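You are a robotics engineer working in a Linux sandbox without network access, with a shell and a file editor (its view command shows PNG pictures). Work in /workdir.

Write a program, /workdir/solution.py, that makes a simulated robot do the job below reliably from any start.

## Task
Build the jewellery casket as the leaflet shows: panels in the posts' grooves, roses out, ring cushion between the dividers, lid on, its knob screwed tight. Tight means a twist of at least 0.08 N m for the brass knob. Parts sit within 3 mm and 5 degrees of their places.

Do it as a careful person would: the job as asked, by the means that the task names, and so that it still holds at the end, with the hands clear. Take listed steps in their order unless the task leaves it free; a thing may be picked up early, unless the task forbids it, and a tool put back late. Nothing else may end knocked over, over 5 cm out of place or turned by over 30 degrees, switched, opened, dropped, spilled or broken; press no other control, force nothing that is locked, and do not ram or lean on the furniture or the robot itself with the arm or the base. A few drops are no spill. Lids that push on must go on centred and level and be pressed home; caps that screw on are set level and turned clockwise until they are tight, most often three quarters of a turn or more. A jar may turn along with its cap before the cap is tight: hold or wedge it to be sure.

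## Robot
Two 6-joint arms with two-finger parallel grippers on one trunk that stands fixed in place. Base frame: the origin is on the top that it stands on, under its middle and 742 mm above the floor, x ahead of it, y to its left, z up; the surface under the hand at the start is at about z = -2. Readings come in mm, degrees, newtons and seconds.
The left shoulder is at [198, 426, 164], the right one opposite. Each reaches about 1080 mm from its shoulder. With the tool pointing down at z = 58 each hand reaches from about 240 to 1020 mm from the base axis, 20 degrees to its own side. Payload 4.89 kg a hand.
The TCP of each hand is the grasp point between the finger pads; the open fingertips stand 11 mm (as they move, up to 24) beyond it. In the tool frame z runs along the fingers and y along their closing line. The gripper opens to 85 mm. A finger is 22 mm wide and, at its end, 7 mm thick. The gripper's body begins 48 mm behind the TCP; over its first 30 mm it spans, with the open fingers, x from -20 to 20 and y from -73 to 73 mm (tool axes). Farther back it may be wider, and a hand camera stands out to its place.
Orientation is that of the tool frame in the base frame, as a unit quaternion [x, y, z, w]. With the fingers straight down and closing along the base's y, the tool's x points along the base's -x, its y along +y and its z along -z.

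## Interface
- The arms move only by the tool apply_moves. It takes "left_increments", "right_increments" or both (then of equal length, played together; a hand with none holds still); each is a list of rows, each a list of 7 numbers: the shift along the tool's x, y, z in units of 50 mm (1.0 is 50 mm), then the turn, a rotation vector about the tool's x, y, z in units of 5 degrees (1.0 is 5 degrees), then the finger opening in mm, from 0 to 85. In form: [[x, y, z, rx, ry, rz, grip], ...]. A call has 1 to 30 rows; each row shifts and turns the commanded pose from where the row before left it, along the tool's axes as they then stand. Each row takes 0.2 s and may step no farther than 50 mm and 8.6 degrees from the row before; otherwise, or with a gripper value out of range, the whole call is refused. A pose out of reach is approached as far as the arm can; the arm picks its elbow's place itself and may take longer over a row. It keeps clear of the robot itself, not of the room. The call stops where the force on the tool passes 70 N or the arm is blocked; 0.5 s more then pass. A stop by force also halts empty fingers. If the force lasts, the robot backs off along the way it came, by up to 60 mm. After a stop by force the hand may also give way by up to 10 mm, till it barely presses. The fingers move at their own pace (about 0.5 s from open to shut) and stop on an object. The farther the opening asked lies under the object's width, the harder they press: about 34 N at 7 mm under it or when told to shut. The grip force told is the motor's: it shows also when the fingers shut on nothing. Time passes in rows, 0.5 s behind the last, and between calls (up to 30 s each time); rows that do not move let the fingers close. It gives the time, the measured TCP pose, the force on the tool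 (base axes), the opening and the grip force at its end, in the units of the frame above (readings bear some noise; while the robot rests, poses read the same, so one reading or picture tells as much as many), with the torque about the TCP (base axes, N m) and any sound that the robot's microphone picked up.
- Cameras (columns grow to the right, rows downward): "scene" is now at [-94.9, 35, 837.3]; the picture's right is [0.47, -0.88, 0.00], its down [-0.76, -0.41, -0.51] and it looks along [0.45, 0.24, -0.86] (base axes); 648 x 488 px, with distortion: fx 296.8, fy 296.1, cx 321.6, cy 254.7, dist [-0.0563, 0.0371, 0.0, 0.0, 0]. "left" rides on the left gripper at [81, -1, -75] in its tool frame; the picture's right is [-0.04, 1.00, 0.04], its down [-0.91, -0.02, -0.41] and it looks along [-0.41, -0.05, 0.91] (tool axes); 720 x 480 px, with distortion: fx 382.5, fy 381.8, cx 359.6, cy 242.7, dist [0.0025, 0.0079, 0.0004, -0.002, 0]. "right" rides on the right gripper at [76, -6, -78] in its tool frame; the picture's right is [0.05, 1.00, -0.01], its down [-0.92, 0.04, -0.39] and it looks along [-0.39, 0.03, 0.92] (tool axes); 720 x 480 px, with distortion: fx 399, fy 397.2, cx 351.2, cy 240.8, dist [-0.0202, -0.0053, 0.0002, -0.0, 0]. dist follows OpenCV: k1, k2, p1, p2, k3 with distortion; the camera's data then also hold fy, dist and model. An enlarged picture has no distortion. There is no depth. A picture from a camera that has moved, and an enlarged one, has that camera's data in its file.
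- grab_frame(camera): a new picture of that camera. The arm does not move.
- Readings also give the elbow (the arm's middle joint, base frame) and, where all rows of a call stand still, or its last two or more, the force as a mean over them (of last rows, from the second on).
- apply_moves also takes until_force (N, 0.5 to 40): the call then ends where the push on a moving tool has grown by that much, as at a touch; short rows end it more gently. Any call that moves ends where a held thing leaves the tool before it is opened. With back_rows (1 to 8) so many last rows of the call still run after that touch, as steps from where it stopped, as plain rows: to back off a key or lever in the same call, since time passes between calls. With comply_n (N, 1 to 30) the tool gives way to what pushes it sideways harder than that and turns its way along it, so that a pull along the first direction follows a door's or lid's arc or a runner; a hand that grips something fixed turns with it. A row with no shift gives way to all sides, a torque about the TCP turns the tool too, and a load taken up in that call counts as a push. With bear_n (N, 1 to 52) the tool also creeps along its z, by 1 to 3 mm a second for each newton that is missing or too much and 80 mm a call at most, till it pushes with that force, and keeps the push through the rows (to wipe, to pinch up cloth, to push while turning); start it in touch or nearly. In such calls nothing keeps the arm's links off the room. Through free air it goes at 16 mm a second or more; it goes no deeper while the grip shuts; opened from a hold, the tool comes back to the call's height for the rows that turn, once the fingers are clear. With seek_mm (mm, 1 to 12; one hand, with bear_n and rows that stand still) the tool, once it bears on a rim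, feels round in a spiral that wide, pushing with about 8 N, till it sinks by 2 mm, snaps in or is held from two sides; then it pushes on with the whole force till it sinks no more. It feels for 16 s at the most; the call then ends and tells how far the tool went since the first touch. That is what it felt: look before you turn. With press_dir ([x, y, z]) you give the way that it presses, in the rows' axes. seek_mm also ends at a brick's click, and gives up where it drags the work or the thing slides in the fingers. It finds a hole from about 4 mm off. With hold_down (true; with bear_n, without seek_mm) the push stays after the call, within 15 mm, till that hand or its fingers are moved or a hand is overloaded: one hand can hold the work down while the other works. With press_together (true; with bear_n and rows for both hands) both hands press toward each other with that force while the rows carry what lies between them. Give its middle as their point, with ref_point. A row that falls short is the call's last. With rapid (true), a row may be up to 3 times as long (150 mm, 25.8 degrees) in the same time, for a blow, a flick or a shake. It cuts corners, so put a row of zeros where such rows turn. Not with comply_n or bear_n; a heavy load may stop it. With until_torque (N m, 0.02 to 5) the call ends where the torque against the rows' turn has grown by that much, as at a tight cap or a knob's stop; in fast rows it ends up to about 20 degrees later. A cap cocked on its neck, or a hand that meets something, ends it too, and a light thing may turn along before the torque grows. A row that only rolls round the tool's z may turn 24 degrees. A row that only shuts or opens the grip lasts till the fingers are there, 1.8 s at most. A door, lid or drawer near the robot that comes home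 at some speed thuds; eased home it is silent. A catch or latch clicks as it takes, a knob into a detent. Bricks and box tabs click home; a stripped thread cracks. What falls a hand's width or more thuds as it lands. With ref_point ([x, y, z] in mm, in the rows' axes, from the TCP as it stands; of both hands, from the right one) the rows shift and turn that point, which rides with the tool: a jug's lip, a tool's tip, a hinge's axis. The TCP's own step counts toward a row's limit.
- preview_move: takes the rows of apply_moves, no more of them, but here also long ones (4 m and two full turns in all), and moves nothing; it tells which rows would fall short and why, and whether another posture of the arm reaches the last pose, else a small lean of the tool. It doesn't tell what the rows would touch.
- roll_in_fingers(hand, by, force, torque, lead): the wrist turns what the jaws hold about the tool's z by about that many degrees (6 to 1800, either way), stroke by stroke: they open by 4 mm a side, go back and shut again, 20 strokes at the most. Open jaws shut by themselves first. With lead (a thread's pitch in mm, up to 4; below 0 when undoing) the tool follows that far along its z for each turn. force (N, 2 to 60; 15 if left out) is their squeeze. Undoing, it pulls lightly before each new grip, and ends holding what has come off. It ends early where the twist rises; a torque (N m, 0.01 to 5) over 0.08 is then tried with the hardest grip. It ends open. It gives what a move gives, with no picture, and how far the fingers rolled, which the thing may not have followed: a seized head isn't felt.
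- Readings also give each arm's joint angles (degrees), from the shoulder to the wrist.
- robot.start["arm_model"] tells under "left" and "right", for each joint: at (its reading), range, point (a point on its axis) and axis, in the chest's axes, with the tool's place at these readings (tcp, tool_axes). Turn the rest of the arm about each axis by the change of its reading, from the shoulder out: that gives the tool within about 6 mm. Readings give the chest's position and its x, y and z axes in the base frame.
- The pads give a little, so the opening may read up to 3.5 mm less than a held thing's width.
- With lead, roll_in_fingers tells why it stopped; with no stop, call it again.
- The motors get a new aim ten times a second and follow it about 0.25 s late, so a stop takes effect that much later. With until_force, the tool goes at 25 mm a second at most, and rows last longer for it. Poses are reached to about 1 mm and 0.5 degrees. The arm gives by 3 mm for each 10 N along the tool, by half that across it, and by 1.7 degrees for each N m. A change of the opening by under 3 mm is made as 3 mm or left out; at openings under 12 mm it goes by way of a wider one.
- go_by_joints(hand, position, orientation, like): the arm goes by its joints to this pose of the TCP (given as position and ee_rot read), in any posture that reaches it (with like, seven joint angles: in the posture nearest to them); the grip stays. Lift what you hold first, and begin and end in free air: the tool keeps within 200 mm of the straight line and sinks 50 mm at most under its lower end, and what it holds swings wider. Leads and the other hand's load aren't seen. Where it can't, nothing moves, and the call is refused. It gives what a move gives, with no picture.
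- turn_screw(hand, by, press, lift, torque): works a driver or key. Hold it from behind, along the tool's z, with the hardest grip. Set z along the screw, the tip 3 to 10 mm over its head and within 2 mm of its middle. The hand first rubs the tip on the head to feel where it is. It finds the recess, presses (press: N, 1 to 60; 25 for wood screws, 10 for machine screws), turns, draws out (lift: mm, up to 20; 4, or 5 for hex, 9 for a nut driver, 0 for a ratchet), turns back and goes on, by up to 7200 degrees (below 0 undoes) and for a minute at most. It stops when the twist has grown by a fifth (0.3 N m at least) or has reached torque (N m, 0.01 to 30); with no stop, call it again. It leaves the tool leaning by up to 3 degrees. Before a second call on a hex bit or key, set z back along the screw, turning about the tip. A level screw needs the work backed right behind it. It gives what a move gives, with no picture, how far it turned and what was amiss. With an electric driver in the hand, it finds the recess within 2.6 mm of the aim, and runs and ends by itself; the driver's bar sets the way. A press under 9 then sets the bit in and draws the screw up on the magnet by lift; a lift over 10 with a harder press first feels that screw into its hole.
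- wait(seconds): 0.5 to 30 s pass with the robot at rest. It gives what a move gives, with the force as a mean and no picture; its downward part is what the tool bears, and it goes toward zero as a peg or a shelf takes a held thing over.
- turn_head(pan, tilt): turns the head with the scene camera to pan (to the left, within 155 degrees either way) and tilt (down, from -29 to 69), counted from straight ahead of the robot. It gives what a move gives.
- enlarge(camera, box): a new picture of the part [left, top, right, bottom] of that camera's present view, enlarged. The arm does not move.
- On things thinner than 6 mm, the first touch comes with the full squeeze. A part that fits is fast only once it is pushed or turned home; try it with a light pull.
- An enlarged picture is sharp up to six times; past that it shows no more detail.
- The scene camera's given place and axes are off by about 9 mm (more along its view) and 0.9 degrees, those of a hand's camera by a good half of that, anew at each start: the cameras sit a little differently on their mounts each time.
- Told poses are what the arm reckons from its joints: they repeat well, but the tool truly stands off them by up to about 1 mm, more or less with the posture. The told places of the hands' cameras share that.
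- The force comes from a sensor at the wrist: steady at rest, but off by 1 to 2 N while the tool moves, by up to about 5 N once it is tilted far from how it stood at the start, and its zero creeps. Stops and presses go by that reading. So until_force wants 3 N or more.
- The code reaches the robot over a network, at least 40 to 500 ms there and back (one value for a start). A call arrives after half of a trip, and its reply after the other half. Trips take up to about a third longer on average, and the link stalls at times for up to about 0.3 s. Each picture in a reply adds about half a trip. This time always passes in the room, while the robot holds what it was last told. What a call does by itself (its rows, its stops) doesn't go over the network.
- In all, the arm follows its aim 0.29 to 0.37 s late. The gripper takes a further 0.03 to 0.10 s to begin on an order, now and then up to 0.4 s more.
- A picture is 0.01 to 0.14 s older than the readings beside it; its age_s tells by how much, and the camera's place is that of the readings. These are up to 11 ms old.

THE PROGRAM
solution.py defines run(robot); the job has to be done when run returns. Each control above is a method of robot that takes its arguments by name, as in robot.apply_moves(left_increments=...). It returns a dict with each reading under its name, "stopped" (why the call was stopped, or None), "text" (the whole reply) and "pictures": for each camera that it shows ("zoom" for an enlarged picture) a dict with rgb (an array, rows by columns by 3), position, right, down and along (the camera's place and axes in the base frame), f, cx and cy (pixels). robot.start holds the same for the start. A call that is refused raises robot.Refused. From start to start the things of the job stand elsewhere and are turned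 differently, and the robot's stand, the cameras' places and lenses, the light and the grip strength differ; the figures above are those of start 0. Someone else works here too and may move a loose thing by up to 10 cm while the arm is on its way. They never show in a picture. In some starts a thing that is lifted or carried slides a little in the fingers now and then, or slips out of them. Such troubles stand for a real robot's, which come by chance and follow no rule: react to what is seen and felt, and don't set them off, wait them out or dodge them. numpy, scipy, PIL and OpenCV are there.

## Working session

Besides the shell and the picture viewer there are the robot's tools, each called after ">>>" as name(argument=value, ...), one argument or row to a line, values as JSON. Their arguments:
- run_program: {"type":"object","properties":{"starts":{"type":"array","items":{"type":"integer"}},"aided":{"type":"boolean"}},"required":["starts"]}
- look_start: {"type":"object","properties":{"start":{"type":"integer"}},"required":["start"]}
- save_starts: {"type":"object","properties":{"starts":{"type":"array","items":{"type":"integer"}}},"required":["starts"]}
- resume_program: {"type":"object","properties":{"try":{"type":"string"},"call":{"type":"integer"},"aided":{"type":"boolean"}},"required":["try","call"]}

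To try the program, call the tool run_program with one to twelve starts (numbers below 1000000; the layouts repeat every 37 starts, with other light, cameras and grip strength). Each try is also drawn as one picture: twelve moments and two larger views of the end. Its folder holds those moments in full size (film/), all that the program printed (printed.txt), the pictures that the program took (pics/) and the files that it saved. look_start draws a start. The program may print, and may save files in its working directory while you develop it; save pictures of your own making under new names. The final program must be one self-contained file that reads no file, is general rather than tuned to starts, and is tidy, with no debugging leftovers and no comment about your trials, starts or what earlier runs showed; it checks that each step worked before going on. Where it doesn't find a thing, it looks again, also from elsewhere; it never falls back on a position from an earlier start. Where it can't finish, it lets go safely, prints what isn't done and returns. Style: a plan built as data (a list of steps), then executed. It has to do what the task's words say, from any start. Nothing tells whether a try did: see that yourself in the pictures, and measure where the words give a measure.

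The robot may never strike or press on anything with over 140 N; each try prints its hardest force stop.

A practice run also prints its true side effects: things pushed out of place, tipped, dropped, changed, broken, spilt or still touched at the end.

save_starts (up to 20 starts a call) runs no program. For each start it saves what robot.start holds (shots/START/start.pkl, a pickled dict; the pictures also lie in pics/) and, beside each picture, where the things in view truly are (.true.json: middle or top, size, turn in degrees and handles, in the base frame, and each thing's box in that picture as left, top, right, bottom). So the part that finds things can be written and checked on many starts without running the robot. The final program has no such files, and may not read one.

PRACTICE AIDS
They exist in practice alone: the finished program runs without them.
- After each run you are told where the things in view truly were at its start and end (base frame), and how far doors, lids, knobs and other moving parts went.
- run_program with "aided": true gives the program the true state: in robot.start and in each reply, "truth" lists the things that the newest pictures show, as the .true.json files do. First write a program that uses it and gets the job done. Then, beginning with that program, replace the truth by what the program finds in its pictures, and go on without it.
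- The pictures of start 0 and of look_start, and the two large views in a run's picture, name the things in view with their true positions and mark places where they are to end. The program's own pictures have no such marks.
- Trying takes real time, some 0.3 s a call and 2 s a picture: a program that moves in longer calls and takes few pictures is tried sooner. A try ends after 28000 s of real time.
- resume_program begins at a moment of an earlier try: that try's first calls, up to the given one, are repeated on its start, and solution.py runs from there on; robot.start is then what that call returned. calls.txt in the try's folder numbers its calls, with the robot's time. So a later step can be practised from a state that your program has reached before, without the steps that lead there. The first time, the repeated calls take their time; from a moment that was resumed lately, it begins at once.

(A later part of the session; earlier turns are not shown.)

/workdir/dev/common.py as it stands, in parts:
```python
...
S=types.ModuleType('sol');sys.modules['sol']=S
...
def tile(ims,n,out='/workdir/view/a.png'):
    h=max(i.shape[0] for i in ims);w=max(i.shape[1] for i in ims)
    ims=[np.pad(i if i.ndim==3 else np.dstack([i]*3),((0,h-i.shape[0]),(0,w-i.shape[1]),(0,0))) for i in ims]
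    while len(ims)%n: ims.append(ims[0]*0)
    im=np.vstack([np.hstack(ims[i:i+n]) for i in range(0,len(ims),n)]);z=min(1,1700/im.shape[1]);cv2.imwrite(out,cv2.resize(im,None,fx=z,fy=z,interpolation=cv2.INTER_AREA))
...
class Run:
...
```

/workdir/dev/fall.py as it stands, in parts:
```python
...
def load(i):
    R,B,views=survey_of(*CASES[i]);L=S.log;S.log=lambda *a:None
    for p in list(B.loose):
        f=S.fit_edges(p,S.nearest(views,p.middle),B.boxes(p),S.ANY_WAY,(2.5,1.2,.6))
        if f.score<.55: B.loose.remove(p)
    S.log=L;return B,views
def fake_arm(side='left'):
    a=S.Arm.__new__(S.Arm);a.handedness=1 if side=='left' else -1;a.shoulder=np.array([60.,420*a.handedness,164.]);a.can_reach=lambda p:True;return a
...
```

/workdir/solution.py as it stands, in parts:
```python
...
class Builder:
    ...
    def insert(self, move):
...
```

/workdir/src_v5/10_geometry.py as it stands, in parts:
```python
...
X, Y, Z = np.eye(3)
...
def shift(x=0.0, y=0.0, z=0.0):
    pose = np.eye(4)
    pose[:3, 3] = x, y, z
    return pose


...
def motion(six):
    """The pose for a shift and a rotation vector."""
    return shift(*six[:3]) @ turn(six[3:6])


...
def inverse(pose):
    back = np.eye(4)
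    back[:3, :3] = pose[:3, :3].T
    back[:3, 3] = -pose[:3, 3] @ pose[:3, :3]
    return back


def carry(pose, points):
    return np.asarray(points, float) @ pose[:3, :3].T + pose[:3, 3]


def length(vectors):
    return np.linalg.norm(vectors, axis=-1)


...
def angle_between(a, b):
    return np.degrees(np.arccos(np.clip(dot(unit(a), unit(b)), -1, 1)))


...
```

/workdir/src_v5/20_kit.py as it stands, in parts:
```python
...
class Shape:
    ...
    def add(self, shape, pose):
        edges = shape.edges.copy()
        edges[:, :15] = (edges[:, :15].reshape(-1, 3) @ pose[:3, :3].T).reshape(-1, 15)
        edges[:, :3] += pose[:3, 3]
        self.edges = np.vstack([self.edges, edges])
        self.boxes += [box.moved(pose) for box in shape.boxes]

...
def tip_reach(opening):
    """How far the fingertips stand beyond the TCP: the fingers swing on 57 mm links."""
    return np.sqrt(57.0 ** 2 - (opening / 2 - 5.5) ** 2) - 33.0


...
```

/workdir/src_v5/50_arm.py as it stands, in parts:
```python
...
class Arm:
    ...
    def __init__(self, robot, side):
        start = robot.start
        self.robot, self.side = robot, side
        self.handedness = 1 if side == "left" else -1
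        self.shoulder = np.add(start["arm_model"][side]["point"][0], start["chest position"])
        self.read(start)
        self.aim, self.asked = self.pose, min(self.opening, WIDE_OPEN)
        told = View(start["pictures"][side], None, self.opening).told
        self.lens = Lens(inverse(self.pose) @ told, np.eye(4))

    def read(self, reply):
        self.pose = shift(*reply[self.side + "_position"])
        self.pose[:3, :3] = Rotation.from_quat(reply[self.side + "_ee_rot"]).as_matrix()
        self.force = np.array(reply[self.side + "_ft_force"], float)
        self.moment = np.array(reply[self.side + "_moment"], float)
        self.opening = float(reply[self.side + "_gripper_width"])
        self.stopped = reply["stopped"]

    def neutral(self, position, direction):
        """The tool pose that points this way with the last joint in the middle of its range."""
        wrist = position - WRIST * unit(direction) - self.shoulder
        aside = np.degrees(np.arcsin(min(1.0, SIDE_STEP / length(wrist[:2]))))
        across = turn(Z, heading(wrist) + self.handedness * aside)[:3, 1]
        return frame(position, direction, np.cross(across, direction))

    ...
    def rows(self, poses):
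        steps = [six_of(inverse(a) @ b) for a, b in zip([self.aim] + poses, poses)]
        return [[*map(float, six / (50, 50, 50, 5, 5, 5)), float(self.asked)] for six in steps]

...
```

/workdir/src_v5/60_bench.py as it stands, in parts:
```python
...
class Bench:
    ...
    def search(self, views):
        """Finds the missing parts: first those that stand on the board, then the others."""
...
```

View /workdir/view/a.png

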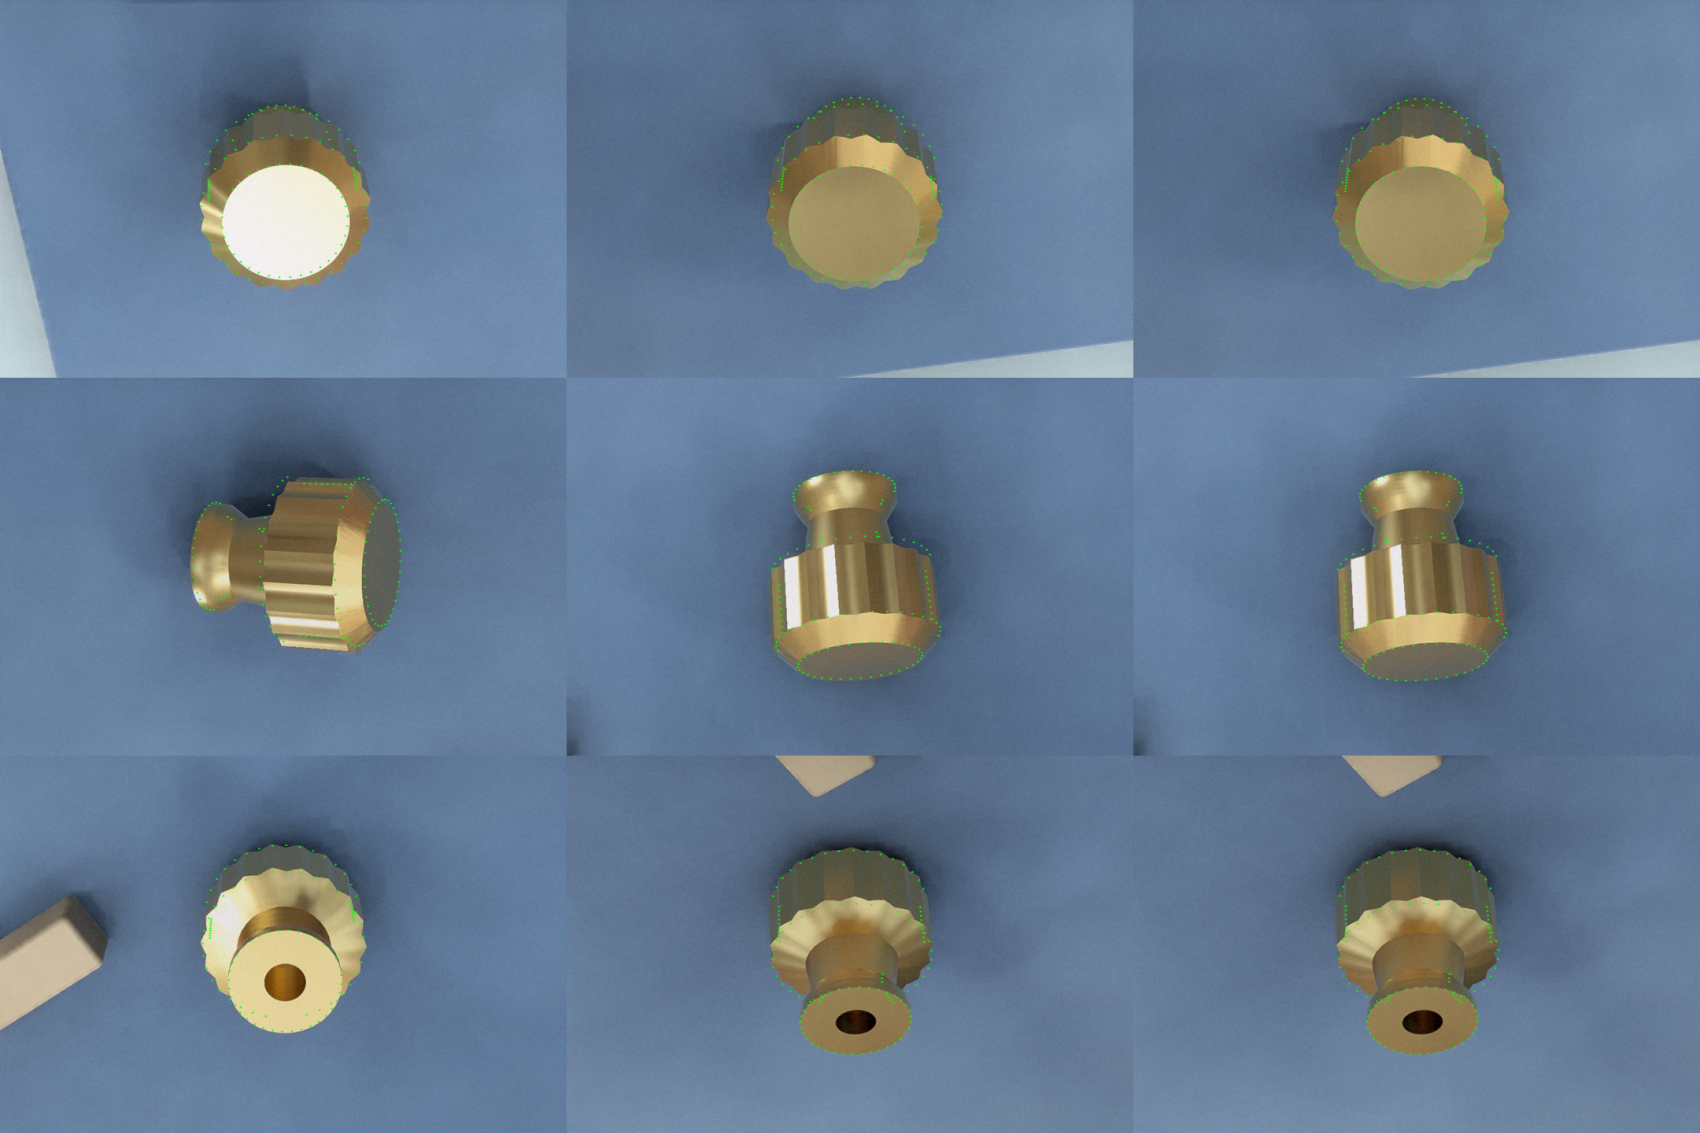

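```bash
cd /workdir && cat > dev/x_grip.py <<'EOF'
import numpy as np
def knob(r):
    return [ {k:v for k,v in t.items() if k in('middle','top','turn','tilt')} for t in (r.get('truth') or []) if 'knob' in str(t.get('name',t))] 
def run(robot):
    print(robot.start['left_gripper_width'], robot.start['left_position'])
    r=robot.grab_frame(camera='left'); print(str(r.get('truth'))[:900])
    r=robot.apply_moves(left_increments=[[0,0,0,0,0,0,14.4]]*3); print(r['left_gripper_width'],r['left_finger_force'],r['stopped'], list(r['pictures']))
    r=robot.grab_frame(camera='left'); print(str(r.get('truth'))[:900])
EOF
cp dev/x_grip.py solution.py; python - <<'EOF'
import sys;sys.path.insert(0,'/workdir/dev')
from common import *
for n,k in (('019_start194',821),('019_start196',1045)):
    R=Run(n);print(R.rec[k][1:3]);print(R.rec[k][3]['text'][-300:])
EOF
sed -n 818,824p runs/019_start194/calls.txt | cut -c1-200; grep -n -B9 -A12 "TROUBLE the fingers" runs/019_start195/log.txt | cut -c1-170
```

```text
('apply_moves', {'left_increments': [[0.0, 0.0, 0.0, 0.0, 0.0, 0.0, 14.336679443758161], [0.0, 0.0, 0.0, 0.0, 0.0, 0.0, 14.336679443758161], [0.0, 0.0, 0.0, 0.0, 0.0, 0.0, 14.336679443758161]]})
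rce: 0.1
right_joint angles: [-19.8, -14.5, 0.0, 91.8, 77.3, 89.7, -0.3]
right_elbow: [-37.9, -377.0, 574.9]
left joints allow a turn about the tool's z of: [90.0, -260.0]
chest position: [-0.0, -0.1, 164.2]
chest axes: [[1.0, 0.0, 0.0], [0.0, 1.0, 0.0], [0.0, 0.0, 1.0]]
head pan, tilt: [10.7, 55.2]
('apply_moves', {'left_increments': [[0.0, 0.0, 0.0, 0.0, 0.0, 0.0, 13.178835200167455], [0.0, 0.0, 0.0, 0.0, 0.0, 0.0, 13.178835200167455], [0.0, 0.0, 0.0, 0.0, 0.0, 0.0, 13.178835200167455]]})
orce: 0.1
right_joint angles: [-19.5, -14.5, 0.0, 91.8, 77.5, 89.8, -0.1]
right_elbow: [-38.0, -378.0, 576.0]
left joints allow a turn about the tool's z of: [60.0, -290.0]
chest position: [-0.1, 0.2, 164.0]
chest axes: [[1.0, 0.0, 0.0], [0.0, 1.0, 0.0], [0.0, 0.0, 1.0]]
head pan, tilt: [35.5, 53.4]
818 1274.1 s apply_moves
819 1275.8 s apply_moves
820 1279.5 s apply_moves
821 1281.2 s apply_moves
822 1283.0 s apply_moves
823 1285.5 s apply_moves
824 1285.8 s preview_move
368-[714 1118] measure divider 0.81 0.80 [ 0.43  0.24  0.    0.01 -0.01 -0.07] (442.5 248.0 21.8 yaw 130.4 tilt 0.3)
369-[714 1118] measure long panel 0.93 0.93 [ 0.02  0.17  0.01  0.15 -0.    0.06] (460.4 193.9 21.7 yaw -139.8 tilt 0.0)
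370-[714 1118] measure long panel 0.82 0.73 [-0.12  0.25 -0.01  0.01 -0.    0.18] (394.0 272.1 21.7 yaw 40.6 tilt 0.1)
371-[714 1118] fitting 0.365 0.346 0.234 [ 0.6  -0.23  0.2   0.89  0.96  0.88 -0.38 -0.07]
372-[722 1128] measure cushion 0.81 0.79 [-1.37 -0.09  2.04 -1.36  4.15 -0.42] (192.4 172.4 4.7 yaw -137.3 tilt 1.9)
373-[722 1128] measure cushion 0.81 0.81 [ 0.08  0.09  0.14  0.07 -0.18 -0.02] (192.4 172.3 4.9 yaw -137.3 tilt 1.8)
374-[724 1133] settle 1 0.83 [ 0.44 -0.38  0.12 -0.24  0.    0.11]
375-[725 1136] feel 32.4 of 31.9 False 4.0 [0.3 1.2 0.1] [-0.12  0.1  -0.03] [-0.22  0.16  0.18  0.11]
376-[726 1138] gripped 27.2 [ 0.3  1.1 -0.2]
377:[726 1138] TROUBLE the fingers did not close on the cushion
378-[727 1140] opened 45.2 [ 0.3  1.  -0.2]
379-[730 1144] ==== PLAN 3 find the parts
380-[775 1194] ==== STEP 15 survey
381-[775 1194] plinth match 0.295
382-[775 1194] track 0.76 [-0.04 -0.    0.2  -0.01 -0.    0.  ]
383-[775 1194] recheck lid 0.92 [-0.03 -0.02 -0.01  0.02  0.01  0.04]
384-[775 1194] recheck cushion 0.15 [-0.73 -0.87  0.63 -0.6   1.42  0.22]
385-[775 1194] recheck knob 0.66 [-0.36 -0.19  0.25 -0.21  0.51 -2.94]
386-[775 1194] standing cushion match 0.60 fit 0.56 cover 1.00 (241.9 253.3 3.4 yaw 36.9 tilt 0.2)
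387-[775 1194] reseat post 0.73
388-[775 1194] reseat post 0.73
389-[775 1194] reseat post 0.78
```

>>> resume_program(
  try="019_start194",
  call=820,
  aided=true,
)

```text
start 194: the program ran to its end; ended at 1282 s after 3 calls; force stops 0; side effects: none; picture: runs/020_start194/film.png
truly, at the start (base frame, mm): corner post middle [425.0, 418.0, 37.0], turned 60.0 degrees; corner post middle [362.0, 363.0, 38.0], turned 140.0 degrees; corner post middle [323.0, 331.0, 38.0], turned 40.0 degrees; corner post middle [261.0, 281.0, 37.0], turned 92.0 degrees; long rose panel middle [623.0, 363.0, 31.0], turned 40.0 degrees; long rose panel middle [652.0, 329.0, 31.0], turned 40.0 degrees; short rose panel middle [507.0, 500.0, 31.0], turned -140.0 degrees; short rose panel middle [594.0, 397.0, 31.0], turned 14.0 degrees; divider middle [548.0, 450.0, 23.0], turned 29.0 degrees; divider middle [565.0, 432.0, 23.0], turned -140.0 degrees; ring cushion middle [212.0, 215.0, 21.0], turned -147.0 degrees; casket lid middle [284.0, 82.0, 27.0], turned 30.0 degrees; brass knob middle [145.0, 134.0, 19.0], turned -26.0 degrees; casket leaflet middle [568.0, 45.0, 130.0], turned -142.0 degrees; casket plinth middle [434.0, 239.0, 18.0], turned -140.0 degrees; blue work board middle [409.0, 269.0, 9.0], turned -140.0 degrees
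truly, at the end (base frame, mm): corner post middle [407.0, 149.0, 43.0], turned 40.0 degrees; corner post middle [342.0, 227.0, 43.0], turned -49.0 degrees; short rose panel middle [374.0, 189.0, 48.0], turned -50.0 degrees; casket lid middle [434.0, 239.0, 78.0], turned 41.0 degrees; brass knob middle [207.0, 120.0, 18.0], turned -57.0 degrees; yellow shorts middle [124.0, -151.0, 31.0], its own corners (two of the hem, then the upper outer ends) [[79.0, -179.0, -1.0], [159.0, -265.0, -1.0], [250.0, -205.0, 1.0], [174.0, -74.0, 1.0]], the middle of its top edge [187.0, -200.0, -1.0], 18% lying open; blue work board middle [409.0, 269.0, 9.0], turned -140.0 degrees; casket plinth middle [434.0, 239.0, 18.0], turned -140.0 degrees; casket leaflet middle [568.0, 45.0, 130.0], turned -142.0 degrees
39.1 [144.7, 133.7, 39.7]
[{'name': 'corner post', 'centre': [407.0, 149.0, 43.0], 'size': [18.0, 18.0, 61.0], 'yaw': 40.0, 'tilt': 0, 'foot_top_z': [12.0, 73.0]}, {'name': 'corner post', 'centre': [526.0, 251.0, 43.0], 'size': [18.0, 18.0, 61.0], 'yaw': 130.0, 'tilt': 0, 'foot_top_z': [12.0, 73.0]}, {'name': 'corner post', 'centre': [460.0, 328.0, 43.0], 'size': [18.0, 18.0, 61.0], 'yaw': -138.0, 'tilt': 0, 'foot_top_z': [12.0, 73.0]}, {'name': 'corner post', 'centre': [342.0, 227.0, 43.0], 'size': [18.0, 18.0, 61.0], 'yaw': -49.0, 'tilt': 0, 'foot_top_z': [12.0, 73.0]}, {'name': 'long rose panel', 'centre': [401.0, 277.0, 48.0], 'size': [146.0, 4.0, 48.0], 'yaw': -139.0, 'tilt': 0, 'foot_top_z': [24.0, 73.0]}, {'name': 'long rose panel', 'centre': [468.0, 201.0, 48.0], 'size': [146.0, 4.0, 48.0], 'yaw': 41.0, 'tilt': 0, 'foot_top_z': [24.0, 73.0]}, {'name': 'short rose panel', 'centre': [493.0, 290.0, 48.0], 's
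14.4 0.0 None []
[{'name': 'corner post', 'centre': [407.0, 149.0, 43.0], 'size': [18.0, 18.0, 61.0], 'yaw': 40.0, 'tilt': 0, 'foot_top_z': [12.0, 73.0]}, {'name': 'corner post', 'centre': [526.0, 251.0, 43.0], 'size': [18.0, 18.0, 61.0], 'yaw': 130.0, 'tilt': 0, 'foot_top_z': [12.0, 73.0]}, {'name': 'corner post', 'centre': [460.0, 328.0, 43.0], 'size': [18.0, 18.0, 61.0], 'yaw': -138.0, 'tilt': 0, 'foot_top_z': [12.0, 73.0]}, {'name': 'corner post', 'centre': [342.0, 227.0, 43.0], 'size': [18.0, 18.0, 61.0], 'yaw': -49.0, 'tilt': 0, 'foot_top_z': [12.0, 73.0]}, {'name': 'long rose panel', 'centre': [401.0, 277.0, 48.0], 'size': [146.0, 4.0, 48.0], 'yaw': -139.0, 'tilt': 0, 'foot_top_z': [24.0, 73.0]}, {'name': 'long rose panel', 'centre': [468.0, 201.0, 48.0], 'size': [146.0, 4.0, 48.0], 'yaw': 41.0, 'tilt': 0, 'foot_top_z': [24.0, 73.0]}, {'name': 'short rose panel', 'centre': [493.0, 290.0, 48.0], 's
```

```bash
cd /workdir && ls runs/020_start194/pics; python - <<'EOF'
import sys;sys.path.insert(0,'/workdir/dev')
from common import *
tile([cv2.imread(f) for f in sorted(glob.glob('/workdir/runs/020_start194/pics/*left.png'))[-2:]],2)
EOF
```

```text
882_left.json
882_left.png
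884_left.json
884_left.png
```

View /workdir/view/a.png

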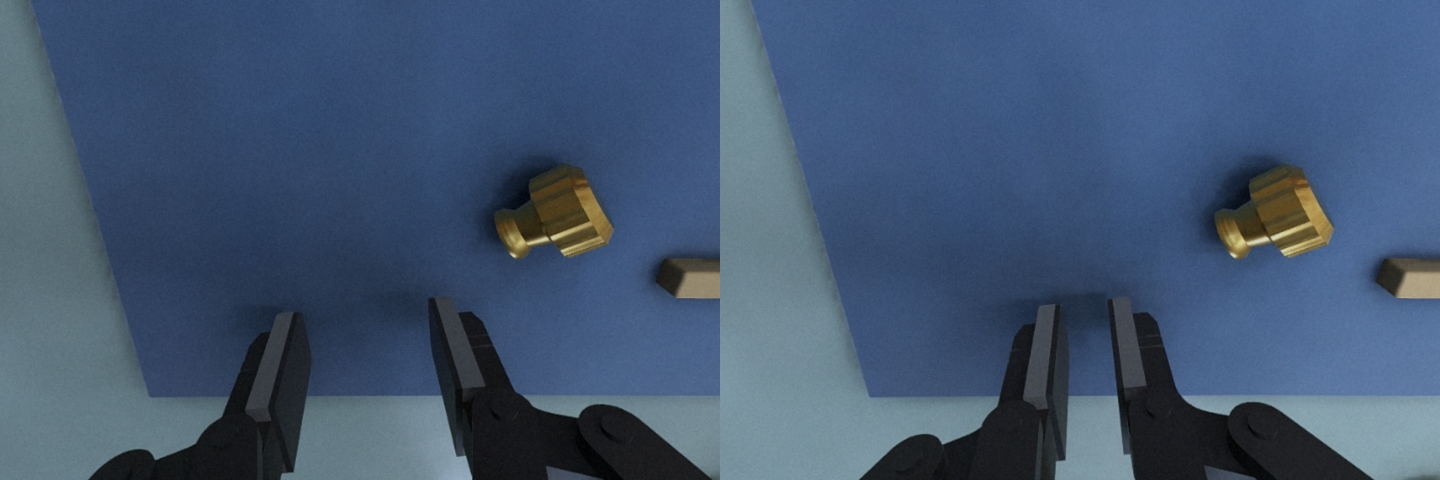

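```bash
cd /workdir && cat dev/fall.py dev/t4.py; for r in 194 196; do grep "gauge" runs/019_start$r/log.txt | awk '{printf "%s ", $4}'; echo; done; cat > dev/t5.py <<'EOF'
from common import *
for name in ('019_start194','019_start196'):
    R=Run(name)
    for f in R.fits:
        if f['kind']=='knob' and f['tag'].startswith('pick') and len(f['views'])==1:
            n=f['n']
            k=next(k for k in range(n,n+20) if R.rec[k][1]=='apply_moves' and 'until_force' in R.rec[k][2])
            out=[]
            for j in (k+1,k+2):
                r=R.rec[j][3];T=S.shift(*r['left_position']);T[:3,:3]=S.Rotation.from_quat(r['left_ee_rot']).as_matrix()
                if j==k+1: 
                    p=S.carry(S.inverse(T)@f['out'],np.array([[0,0,11.8],[0,0,22.5]])*f['scale']);p[:,2]=S.tip_reach(23.8*f['scale'])-p[:,2];tilt=S.angle_between(T[:3,2],-S.Z)
                out.append((r['left_gripper_width'],r['left_finger_force']))
            nxt=[R.rec[j][3].get('stopped') for j in range(k+3,k+8) if isinstance(R.rec[j][3],dict)]
            print(name,n,'tilt %.0f'%tilt,'x,y,inside tip',p.round(1).tolist(),out,[s[:18] for s in nxt if s and 'left the' in s])
EOF
python dev/t5.py
```

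```text
from common import *
CASES=[('015_start17',-1),('015_start23',-1),('015_start24',-1),('015_start25',-1),('015_start27',-1),('015_start7',-1),('013_start11',-1),('013_start20',-1),('013_start28',-1),('017_start17',1),('017_start21',2),('017_start29',-1),('017_start31',4)]
def load(i):
    R,B,views=survey_of(*CASES[i]);L=S.log;S.log=lambda *a:None
    for p in list(B.loose):
        f=S.fit_edges(p,S.nearest(views,p.middle),B.boxes(p),S.ANY_WAY,(2.5,1.2,.6))
        if f.score<.55: B.loose.remove(p)
    S.log=L;return B,views
def fake_arm(side='left'):
    a=S.Arm.__new__(S.Arm);a.handedness=1 if side=='left' else -1;a.shoulder=np.array([60.,420*a.handedness,164.]);a.can_reach=lambda p:True;return a
def updated(i):
    import os
    R,B,views=survey_of(*CASES[i]);f='/tmp/upd%d.pkl'%i;L=S.log;S.log=lambda *a:None
    if not os.path.exists(f):
        B.update(views);pickle.dump([(p.kind,p.pose) for p in B.loose],open(f,'wb'))
    B.loose=[B.part(k,p) for k,p in pickle.load(open(f,'rb'))];S.log=L;return B,views
from fall import *
arm=fake_arm();rt=fake_arm('right')
for i in map(int,sys.argv[1:]):
    B,views=updated(i);print(i,CASES[i],{k:B.missing(k) for k in S.HANDLING if B.missing(k)})
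    for p in B.loose:
        if p.fallen:
            t=time.time();g=B.picks(arm,p);t1=time.time()-t;m=S.best_of(arm,B.moves_aside(arm,p,g));how='stand'
            if not m and p.kind in('post','knob'): m=B.lay_out(arm,p,g);how='lay'
            elif not m:
                for grasp in g[:8]:
                    outward = S.heading(S.MEETING - arm.shoulder) - S.heading(grasp.pose[:3, 2])
                    shown = p.at(S.shift(*S.MEETING) @ S.turn(S.Z, outward))
                    hand = [box.grown(1.0).moved(shown.pose @ grasp.pose) for box in S.HAND_BOXES + S.finger_boxes(grasp.opening)]
                    m = S.best_of(rt, B.moves_aside(rt, shown, B.picks(rt, shown, hand)));how='over %s %s %d'%(grasp.pose[:3,3].round(),m and m.grasp.pose[:3,3].round(),arm.reaches(shown.pose@grasp.pose))
                    if m: break
            print('  ',p.kind,S.carry(S.inverse(B.board),p.middle).round(),'tilt %.0f'%p.tilt,[(x.pitch,round(x.cost,1)) for x in g[:2]],how,m and (m.grasp.pitch,round(m.cost,1),S.carry(S.inverse(B.board),m.goal[:3,3]).round().tolist(),'lean %.0f'%S.angle_between((m.part.pose@m.grasp.pose)[:3,2],-S.Z)),'%.0f %.0f s'%(t1,time.time()-t),flush=True)
-0.491 0.106 -0.863 4.76 0.425 -0.037 0.155 0.283 0.298 0.124 
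-0.273 0.007 -0.644 -0.182 0.798 4.179 -0.015 2.205 -0.192 0.184 -0.268 
019_start194 817 tilt 0 x,y,inside tip [[-0.1, 0.2, 1.7], [-0.1, 0.2, 12.2]] [(14.4, 0.0), (32.4, 0.0)] []
019_start194 883 tilt 40 x,y,inside tip [[-4.2, 0.6, 1.4], [-9.4, 0.6, 10.5]] [(23.2, 21.4), (23.2, 21.3)] ['stopped in row 17 ']
019_start194 1235 tilt 29 x,y,inside tip [[-4.5, -0.2, 3.3], [0.7, -0.2, -5.8]] [(23.2, 21.4), (22.8, 21.3)] ['stopped in row 5 (']Traceback (most recent call last):
  File "/workdir/dev/t5.py", line 7, in <module>
    k=next(k for k in range(n,n+20) if R.rec[k][1]=='apply_moves' and 'until_force' in R.rec[k][2])
StopIteration
```

```bash
cd /workdir && sed -i "s/k=next(k for k in range(n,n+20) if R.rec\[k\]\[1\]=='apply_moves' and 'until_force' in R.rec\[k\]\[2\])/k=next((k for k in range(n,n+20) if R.rec[k][1]=='apply_moves' and 'until_force' in R.rec[k][2]),None)\n            if not k: continue/" dev/t5.py && python dev/t5.py; grep -n "preview" runs/019_start194/log.txt | sed -n '1,400p' | cut -c1-330 | awk 'NR%25==1'
```

```text
019_start194 817 tilt 0 x,y,inside tip [[-0.1, 0.2, 1.7], [-0.1, 0.2, 12.2]] [(14.4, 0.0), (32.4, 0.0)] []
019_start194 883 tilt 40 x,y,inside tip [[-4.2, 0.6, 1.4], [-9.4, 0.6, 10.5]] [(23.2, 21.4), (23.2, 21.3)] ['stopped in row 17 ']
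019_start194 1235 tilt 29 x,y,inside tip [[-4.5, -0.2, 3.3], [0.7, -0.2, -5.8]] [(23.2, 21.4), (22.8, 21.3)] ['stopped in row 5 (']
019_start194 1473 tilt 30 x,y,inside tip [[-4.0, -0.3, 3.1], [1.3, -0.2, -5.9]] [(23.2, 16.5), (31.9, 0.0)] []
019_start194 1557 tilt 30 x,y,inside tip [[-4.4, 0.6, -1.2], [0.9, 0.6, -10.3]] [(14.4, 17.7), (32.4, 0.1)] []
019_start194 1659 tilt 30 x,y,inside tip [[-3.5, 0.6, 1.8], [1.8, 0.6, -7.3]] [(22.1, 21.7), (19.2, 15.9)] ['stopped in row 4 (']
019_start196 1040 tilt 0 x,y,inside tip [[0.0, -0.4, 0.2], [0.0, -0.4, 10.1]] [(12.9, 0.1), (30.8, 0.1)] []
019_start196 1134 tilt 30 x,y,inside tip [[-4.7, -0.1, 4.2], [0.3, -0.2, -4.4]] [(21.4, 21.5), (21.4, 20.8)] []
019_start196 1208 tilt 32 x,y,inside tip [[-0.6, 0.1, 0.4], [8.0, 0.1, 5.5]] [(21.8, 21.0), (21.8, 20.6)] ['stopped in row 5 (']
019_start196 1297 tilt 60 x,y,inside tip [[-0.1, -0.2, 1.9], [-8.7, -0.1, -3.0]] [(21.1, 25.9), (21.1, 25.4)] []
019_start196 1376 tilt 32 x,y,inside tip [[-1.3, 0.2, 0.8], [7.3, 0.2, 5.8]] [(21.8, 25.5), (21.8, 25.5)] []
019_start196 1453 tilt 0 x,y,inside tip [[-0.1, 0.5, 1.4], [-0.1, 0.5, 11.4]] [(21.8, 24.8), (21.8, 25.8)] []
459:[941 1447] preview (207.5 95.9 23.7 yaw 40.1 tilt 105.0) left hand would fall short: row 11, 12, 13 (row 11: the arm would meet the robot's body; short by 31.0 mm and 0.0 degrees; no clear posture reaches the last pose from here; it does with the tool turned by [3.0, 3.0, 14.0] degrees about the base axes)
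484:[968 1447] preview (204.8 112.2 31.3 yaw 129.1 tilt 149.8) left hand would fall short: row 11, 12, 13 (row 11: the arm would meet the robot's body; short by 21.0 mm and 0.0 degrees; another posture of the arm reaches the last pose)
519:[1044 1538] preview (201.7 109.2 31.3 yaw 147.4 tilt 149.0) left hand would fall short: row 12, 13 (row 12: the arm would meet the robot's body; short by 30.0 mm and 0.0 degrees; no clear posture reaches the last pose from here; it does with the tool turned by [-11.0, 7.0, -8.0] degrees about the base axes)
554:[1116 1610] preview (208.4 96.7 26.9 yaw 37.9 tilt 120.0) left hand would fall short: row 13 (row 13: the arm would meet the robot's body; short by 20.0 mm and 0.0 degrees; no clear posture reaches the last pose from here; it does with the tool turned by [6.0, 5.0, 13.0] degrees about the base axes)
579:[1145 1610] preview (204.9 112.2 31.6 yaw 128.9 tilt 150.6) left hand would fall short: row 11, 12, 13 (row 11: the arm would meet the robot's body; short by 17.0 mm and 0.0 degrees; another posture of the arm reaches the last pose)
672:[1367 1887] preview (208.2 107.9 31.3 yaw 142.4 tilt 150.0) left hand would fall short: row 12, 13 (row 12: the arm would meet the robot's body; short by 30.0 mm and 0.0 degrees; no clear posture reaches the last pose from here; it does with the tool turned by [-10.0, 8.0, -7.0] degrees about the base axes)
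697:[1392 1887] preview (208.2 107.9 31.3 yaw 142.4 tilt 150.0) left hand would fall short: row 12, 13 (row 12: the arm would meet the robot's body; short by 30.0 mm and 0.0 degrees; no clear posture reaches the last pose from here; it does with the tool turned by [-10.0, 8.0, -7.0] degrees about the base axes)
776:[1613 2175] preview (222.5 116.0 26.9 yaw -107.2 tilt 120.2) left hand would fall short: row 14 (row 14: the arm would meet the robot's body; short by 34.0 mm and 0.0 degrees; no clear posture reaches the last pose from here; it does with the tool turned by [-12.0, -2.0, 9.0] degrees about the base axes)
832:[1726 2300] preview (215.6 112.7 31.7 yaw 119.8 tilt 149.5) left hand would fall short: row 11, 12, 13 (row 11: the arm would meet the robot's body; short by 21.0 mm and 0.0 degrees; another posture of the arm reaches the last pose)
857:[1751 2300] preview (215.6 112.7 31.7 yaw 119.8 tilt 149.5) left hand would fall short: row 11, 12, 13 (row 11: the arm would meet the robot's body; short by 21.0 mm and 0.0 degrees; another posture of the arm reaches the last pose)
```

```bash
cd /workdir && cat > dev/t6.py <<'EOF'
from fall import *
import re
arm=fake_arm();rows=[]
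for d in sorted(glob.glob('/workdir/runs/01[89]_*')):
    R=Run(d.split('/')[-1]);last=None
    st=R.rec[0][3];arm.shoulder=np.add(st["arm_model"]['left']["point"][0], st["chest position"])
    for n in sorted(R.rec):
        _,name,kw,r=R.rec[n]
        if isinstance(r,str): continue
        if name=='preview_move':
            if 'left_increments' not in kw: continue
            T=S.shift(*last['left_position']);T[:3,:3]=S.Rotation.from_quat(last['left_ee_rot']).as_matrix()
            m=re.search(r'\(row (\d+): ([^;)]*)',r['text']);bad=int(m.group(1)) if m else 999
            for i,row in enumerate(kw['left_increments'],1):
                T=T@S.motion(np.array(row[:6])*(50,50,50,5,5,5))
                if i==bad: rows.append((m.group(2),T,arm.shoulder,d[-8:],n));break
                if i==len(kw['left_increments']) or i==bad-1: rows.append(('ok',T,arm.shoulder,d[-8:],n))
        elif 'left_position' in r: last=r
pickle.dump(rows,open('/tmp/prev.pkl','wb'))
import collections;print(collections.Counter(r[0] for r in rows))
import matplotlib;matplotlib.use('Agg');import matplotlib.pyplot as plt
fig,ax=plt.subplots(1,2,figsize=(16,8))
for why,T,sh,*_ in rows:
    arm.shoulder=sh
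    w=S.carry(T,-S.WRIST*S.Z);k=w+S.KNUCKLE*arm.neutral(T[:3,3],T[:3,2])[:3,0];c=S.carry(T,(95,0,-85))
    if why=='ok' and min(np.hypot(*w[:2]),np.hypot(*T[:2,3]))>260: continue
    a=ax[int(why!='ok')]
    col='r' if 'body' in why else 'g' if why=='ok' else 'b'
    a.plot(*np.array([T[:2,3],w[:2],k[:2]]).T,col,lw=.4);a.plot(*w[:2],col+'o',ms=3);a.plot(*c[:2],'k.',ms=2)
for a in ax: a.set_xlim(-100,500);a.set_ylim(-150,450);a.grid()
plt.tight_layout();plt.savefig('/workdir/view/a.png',dpi=80)
EOF
python dev/t6.py
```

```text
Counter({'ok': 6619, "the arm would meet the robot's body": 433, 'joint 3 at its end (1 is at the shoulder': 1})Traceback (most recent call last):
  File "/workdir/dev/t6.py", line 21, in <module>
    import matplotlib;matplotlib.use('Agg');import matplotlib.pyplot as plt
    ^^^^^^^^^^^^^^^^^
ModuleNotFoundError: No module named 'matplotlib'
```

View /workdir/runs/019_start194/film.png

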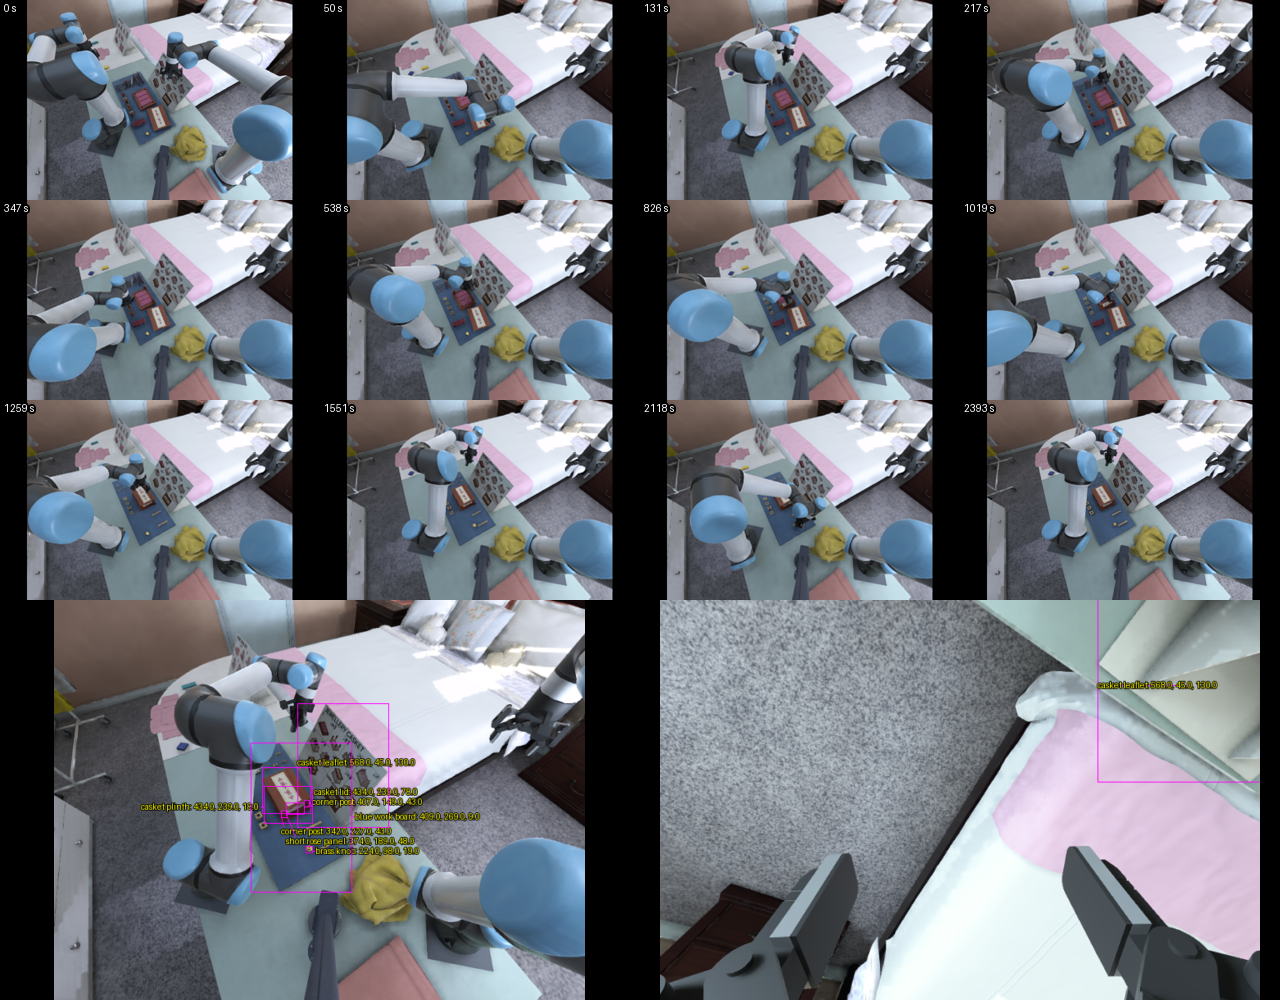

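```bash
cd /workdir && cat > dev/t7.py <<'EOF'
from fall import *
arm=fake_arm();rows=pickle.load(open('/tmp/prev.pkl','rb'));F=[];Y=[]
names='tcpz camz camr wristr wristz knr knz knlen pole_w pole_k pole_c tilt lowz'.split()
for why,T,sh,*_ in rows:
    arm.shoulder=sh
    w=S.carry(T,-S.WRIST*S.Z);k=w+S.KNUCKLE*arm.neutral(T[:3,3],T[:3,2])[:3,0];c=S.carry(T,(95,0,-85))
    F.append([T[2,3],c[2],S.length((c-sh)[:2]),S.length((w-sh)[:2]),w[2],S.length((k-sh)[:2]),k[2],S.length(k-sh),S.length(w[:2]),S.length(k[:2]),S.length(c[:2]),S.angle_between(T[:3,2],-S.Z),S.carry(T,S.HAND_POINTS)[:,2].min()]);Y.append(why!='ok')
F=np.array(F);Y=np.array(Y)
print(names)
idx=np.where(Y)[0]
for i in idx[::12]: print(rows[i][3:],F[i].round().astype(int),rows[i][1][:2,3].round())
def tree(m,d):
    y=Y[m]
    if d==4 or y.all() or y.sum()<2: print('  '*d,y.sum(),'of',len(y));return
    best=min(((lambda a,b:a.sum()*(1-a.mean())+b.sum()*(1-b.mean()))(y[F[m,j]<t],y[F[m,j]>=t]),j,t) for j in range(len(names)) for t in np.unique(F[m,j].round())[2:-1])
    _,j,t=best;print('  '*d,names[j],'<',t);tree(m&(F[:,j]<t),d+1);print('  '*d,'else');tree(m&(F[:,j]>=t),d+1)
tree(np.ones(len(Y),bool),0)
EOF
python dev/t7.py 2>&1 | tail -80
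```

```text
['tcpz', 'camz', 'camr', 'wristr', 'wristz', 'knr', 'knz', 'knlen', 'pole_w', 'pole_k', 'pole_c', 'tilt', 'lowz']
('_start10', 707) [ 44 141 357 245 283 171 268 200 252 261 267   9  86] [189. 175.]
('_start20', 112) [ 53 112 252 216 287 152 308 209 473 387 527  15  85] [249. 330.]
('_start29', 159) [ 58 143 305 212 300 149 301 202 399 332 405   0 106] [243. 315.]
('_start32', 161) [135 207 283 215 375 151 381 264 332 297 296   8 180] [196. 292.]
('start186', 104) [ 96 181 159 213 338 149 338 229 505 410 413   0 144] [274. 424.]
('start186', 166) [135 192 275 225 368 157 385 271 360 311 351  15 167] [195. 325.]
('start186', 233) [135 192 275 225 368 158 385 272 359 311 351  15 166] [195. 325.]
('start186', 665) [ 38 135 252 219 278 153 286 196 247 271 172   8  83] [ 97. 201.]
('start186', 677) [144 250 247 221 378 155 396 279 270 274 177  15 185] [ 98. 200.]
('start189', 331) [ 99 196 192 213 338 150 351 240 462 377 346   8 143] [248. 349.]
('start190', 753) [ 36 120 159 224 278 156 278 193 256 270 347   0  83] [143. 211.]
('start190', 765) [ 36 121 233 224 278 156 278 193 256 270 194   0  84] [143. 211.]
('start194', 946) [138 252 380 481 201 433 287 450  63  15 166  75 114] [202.  88.]
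('start194', 960) [105 131 223 226 314 164 265 193 242 262 242  30 104] [206. 110.]
('start194', 972) [105 131 223 226 314 164 265 193 242 262 242  30 104] [206. 110.]
('start194', 1035) [ 68  93 247 248 276 181 226 191 200 243 200  31  66] [202. 108.]
('start194', 1047) [ 68  93 247 248 276 181 226 191 200 243 200  31  66] [202. 108.]
('start194', 1059) [ 68  93 247 248 276 181 226 191 200 243 200  31  66] [202. 108.]
('start194', 1118) [100 213 377 474 162 425 248 433  59  16 174  75  75] [208.  95.]
('start194', 1134) [105 132 223 228 316 165 268 195 242 262 244  29 106] [206. 111.]
('start194', 1146) [105 132 223 228 316 165 268 195 242 262 244  29 106] [206. 111.]
('start194', 1205) [249 373 349 378 369 287 376 357  49 149 192  60 247] [197.  94.]
('start194', 1367) [ 68  94 242 244 278 178 228 189 213 247 214  30  68] [208. 107.]
('start194', 1379) [ 68  94 242 244 278 178 228 189 213 247 214  30  68] [208. 107.]
('start194', 1391) [ 68  94 242 244 278 178 228 189 213 247 214  30  68] [208. 107.]
('start194', 1458) [142 269 318 424 313 340 356 390  10  88 185  45 162] [140. 110.]
('start194', 1544) [250 375 334 455 371 386 440 475  35  54 150  60 249] [139. 108.]
('start194', 1631) [ 28 152 280 238 149 187 224 197 472 416 304  60  26] [222. 173.]
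('start194', 1719) [139 264 362 428 260 342 300 368  36  82 211  60 137] [217.  95.]
('start194', 1735) [105 130 221 223 313 160 269 191 268 271 269  31 103] [216. 112.]
('start194', 1747) [105 130 221 223 313 160 269 191 268 271 269  31 103] [216. 112.]
('start196', 409) [ 69 125 173 216 302 151 294 199 450 368 457  16  99] [308. 311.]
('start196', 422) [ 39 147 344 222 272 155 263 184 449 368 444  16  78] [313. 305.]
('start196', 1099) [176 290 354 457 240 410 327 441  39  15 171  75 153] [196. 115.]
('start196', 1118) [142 269 293 403 314 320 358 374  25 107 203  45 162] [140. 136.]
('start196', 1276) [ 29 156 281 382 200 297 240 307  54 127 232  45  49] [162. 156.]
('start196', 1365) [251 377 294 407 381 333 442 434  18  95 199  58 253] [159. 152.]
 knlen < 203.0
   camz < 185.0
     pole_c < 494.0
       262 of 262
     else
Traceback (most recent call last):
  File "/workdir/dev/t7.py", line 17, in <module>
    tree(np.ones(len(Y),bool),0)
    ~~~~^^^^^^^^^^^^^^^^^^^^^^^^
  File "/workdir/dev/t7.py", line 16, in tree
    _,j,t=best;print('  '*d,names[j],'<',t);tree(m&(F[:,j]<t),d+1);print('  '*d,'else');tree(m&(F[:,j]>=t),d+1)
                                            ~~~~^^^^^^^^^^^^^^^^^^
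  File "/workdir/dev/t7.py", line 16, in tree
    _,j,t=best;print('  '*d,names[j],'<',t);tree(m&(F[:,j]<t),d+1);print('  '*d,'else');tree(m&(F[:,j]>=t),d+1)
                                            ~~~~^^^^^^^^^^^^^^^^^^
  File "/workdir/dev/t7.py", line 16, in tree
    _,j,t=best;print('  '*d,names[j],'<',t);tree(m&(F[:,j]<t),d+1);print('  '*d,'else');tree(m&(F[:,j]>=t),d+1)
                                                                                        ~~~~^^^^^^^^^^^^^^^^^^^
  File "/workdir/dev/t7.py", line 15, in tree
    best=min(((lambda a,b:a.sum()*(1-a.mean())+b.sum()*(1-b.mean()))(y[F[m,j]<t],y[F[m,j]>=t]),j,t) for j in range(len(names)) for t in np.unique(F[m,j].round())[2:-1])
ValueError: min() iterable argument is empty
```

```bash
cd /workdir && python - <<'EOF'
s=open('dev/t7.py').read();s=s[:s.index('print(names)')]+'''
kn=F[:,7];pole=np.minimum(F[:,8],F[:,9])
for a in range(130,250,10): m=(kn>=a)&(kn<a+10);print('knlen',a,Y[m].sum(),m.sum())
for a in range(0,180,15): m=(pole>=a)&(pole<a+15);print('pole',a,Y[m].sum(),m.sum())
for a in range(130,220,5): m=(F[:,5]>=a)&(F[:,5]<a+5)&(kn>200);print('knr',a,Y[m].sum(),m.sum())
m=Y&(kn>200)&(pole>90)&(F[:,5]>160);print(names);print(F[m].round().astype(int)[::2])
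'''
open('dev/t7.py','w').write(s)
EOF
python dev/t7.py
```

```text
knlen 130 0 0
knlen 140 0 0
knlen 150 0 0
knlen 160 0 0
knlen 170 0 0
knlen 180 41 41
knlen 190 186 187
knlen 200 42 195
knlen 210 2 347
knlen 220 4 180
knlen 230 15 151
knlen 240 9 145
pole 0 22 42
pole 15 34 55
pole 30 22 32
pole 45 11 23
pole 60 0 30
pole 75 0 18
pole 90 0 2
pole 105 0 19
pole 120 0 16
pole 135 0 22
pole 150 0 38
pole 165 4 28
knr 130 0 0
knr 135 0 0
knr 140 0 0
knr 145 22 52
knr 150 44 164
knr 155 12 112
knr 160 1 132
knr 165 1 129
knr 170 14 102
knr 175 5 108
knr 180 11 157
knr 185 2 111
knr 190 0 121
knr 195 2 76
knr 200 1 100
knr 205 0 46
knr 210 0 100
knr 215 0 83
['tcpz', 'camz', 'camr', 'wristr', 'wristz', 'knr', 'knz', 'knlen', 'pole_w', 'pole_k', 'pole_c', 'tilt', 'lowz']
[[ 44 141 357 245 283 171 268 200 252 261 267   9  86]
 [ 51 176 200 268 246 201 302 244 561 483 392  36  74]
 [ 52 172 200 250 263 182 308 232 535 451 375  29  80]
 [ 57 181 200 264 251 198 308 244 555 477 386  36  79]
 [ 49 169 200 252 260 183 306 231 538 454 378  29  77]
 [ 52 172 200 250 263 182 308 232 535 451 375  29  80]
 [133 161 262 256 344 185 384 287 217 244 213  29 134]
 [133 160 262 257 344 185 384 288 217 243 213  30 134]
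 [ 95 122 261 256 306 185 347 260 217 244 213  30  96]
 [ 38  95 272 246 271 171 270 201 178 264 158  15  69]
 [ 38  95 272 246 271 171 270 201 178 264 158  15  69]
 [ 42 149 176 249 277 175 302 223 406 343 306  15  84]
 [420 536 645 766 641 673 672 843 848 759 791  24 455]
 [138 262 284 230 259 180 333 247 456 401 288  60 136]
 [177 302 269 219 298 173 375 273 460 405 289  60 176]
 [176 301 268 218 298 173 375 272 460 406 289  60 175]
 [176 301 267 228 298 181 375 278 475 420 304  60 175]
 [176 300 267 227 297 180 375 277 474 420 304  60 174]
 [104 228 260 270 224 221 305 262 436 393 253  60 102]
 [212 337 259 215 333 171 412 301 477 421 307  60 210]]
```

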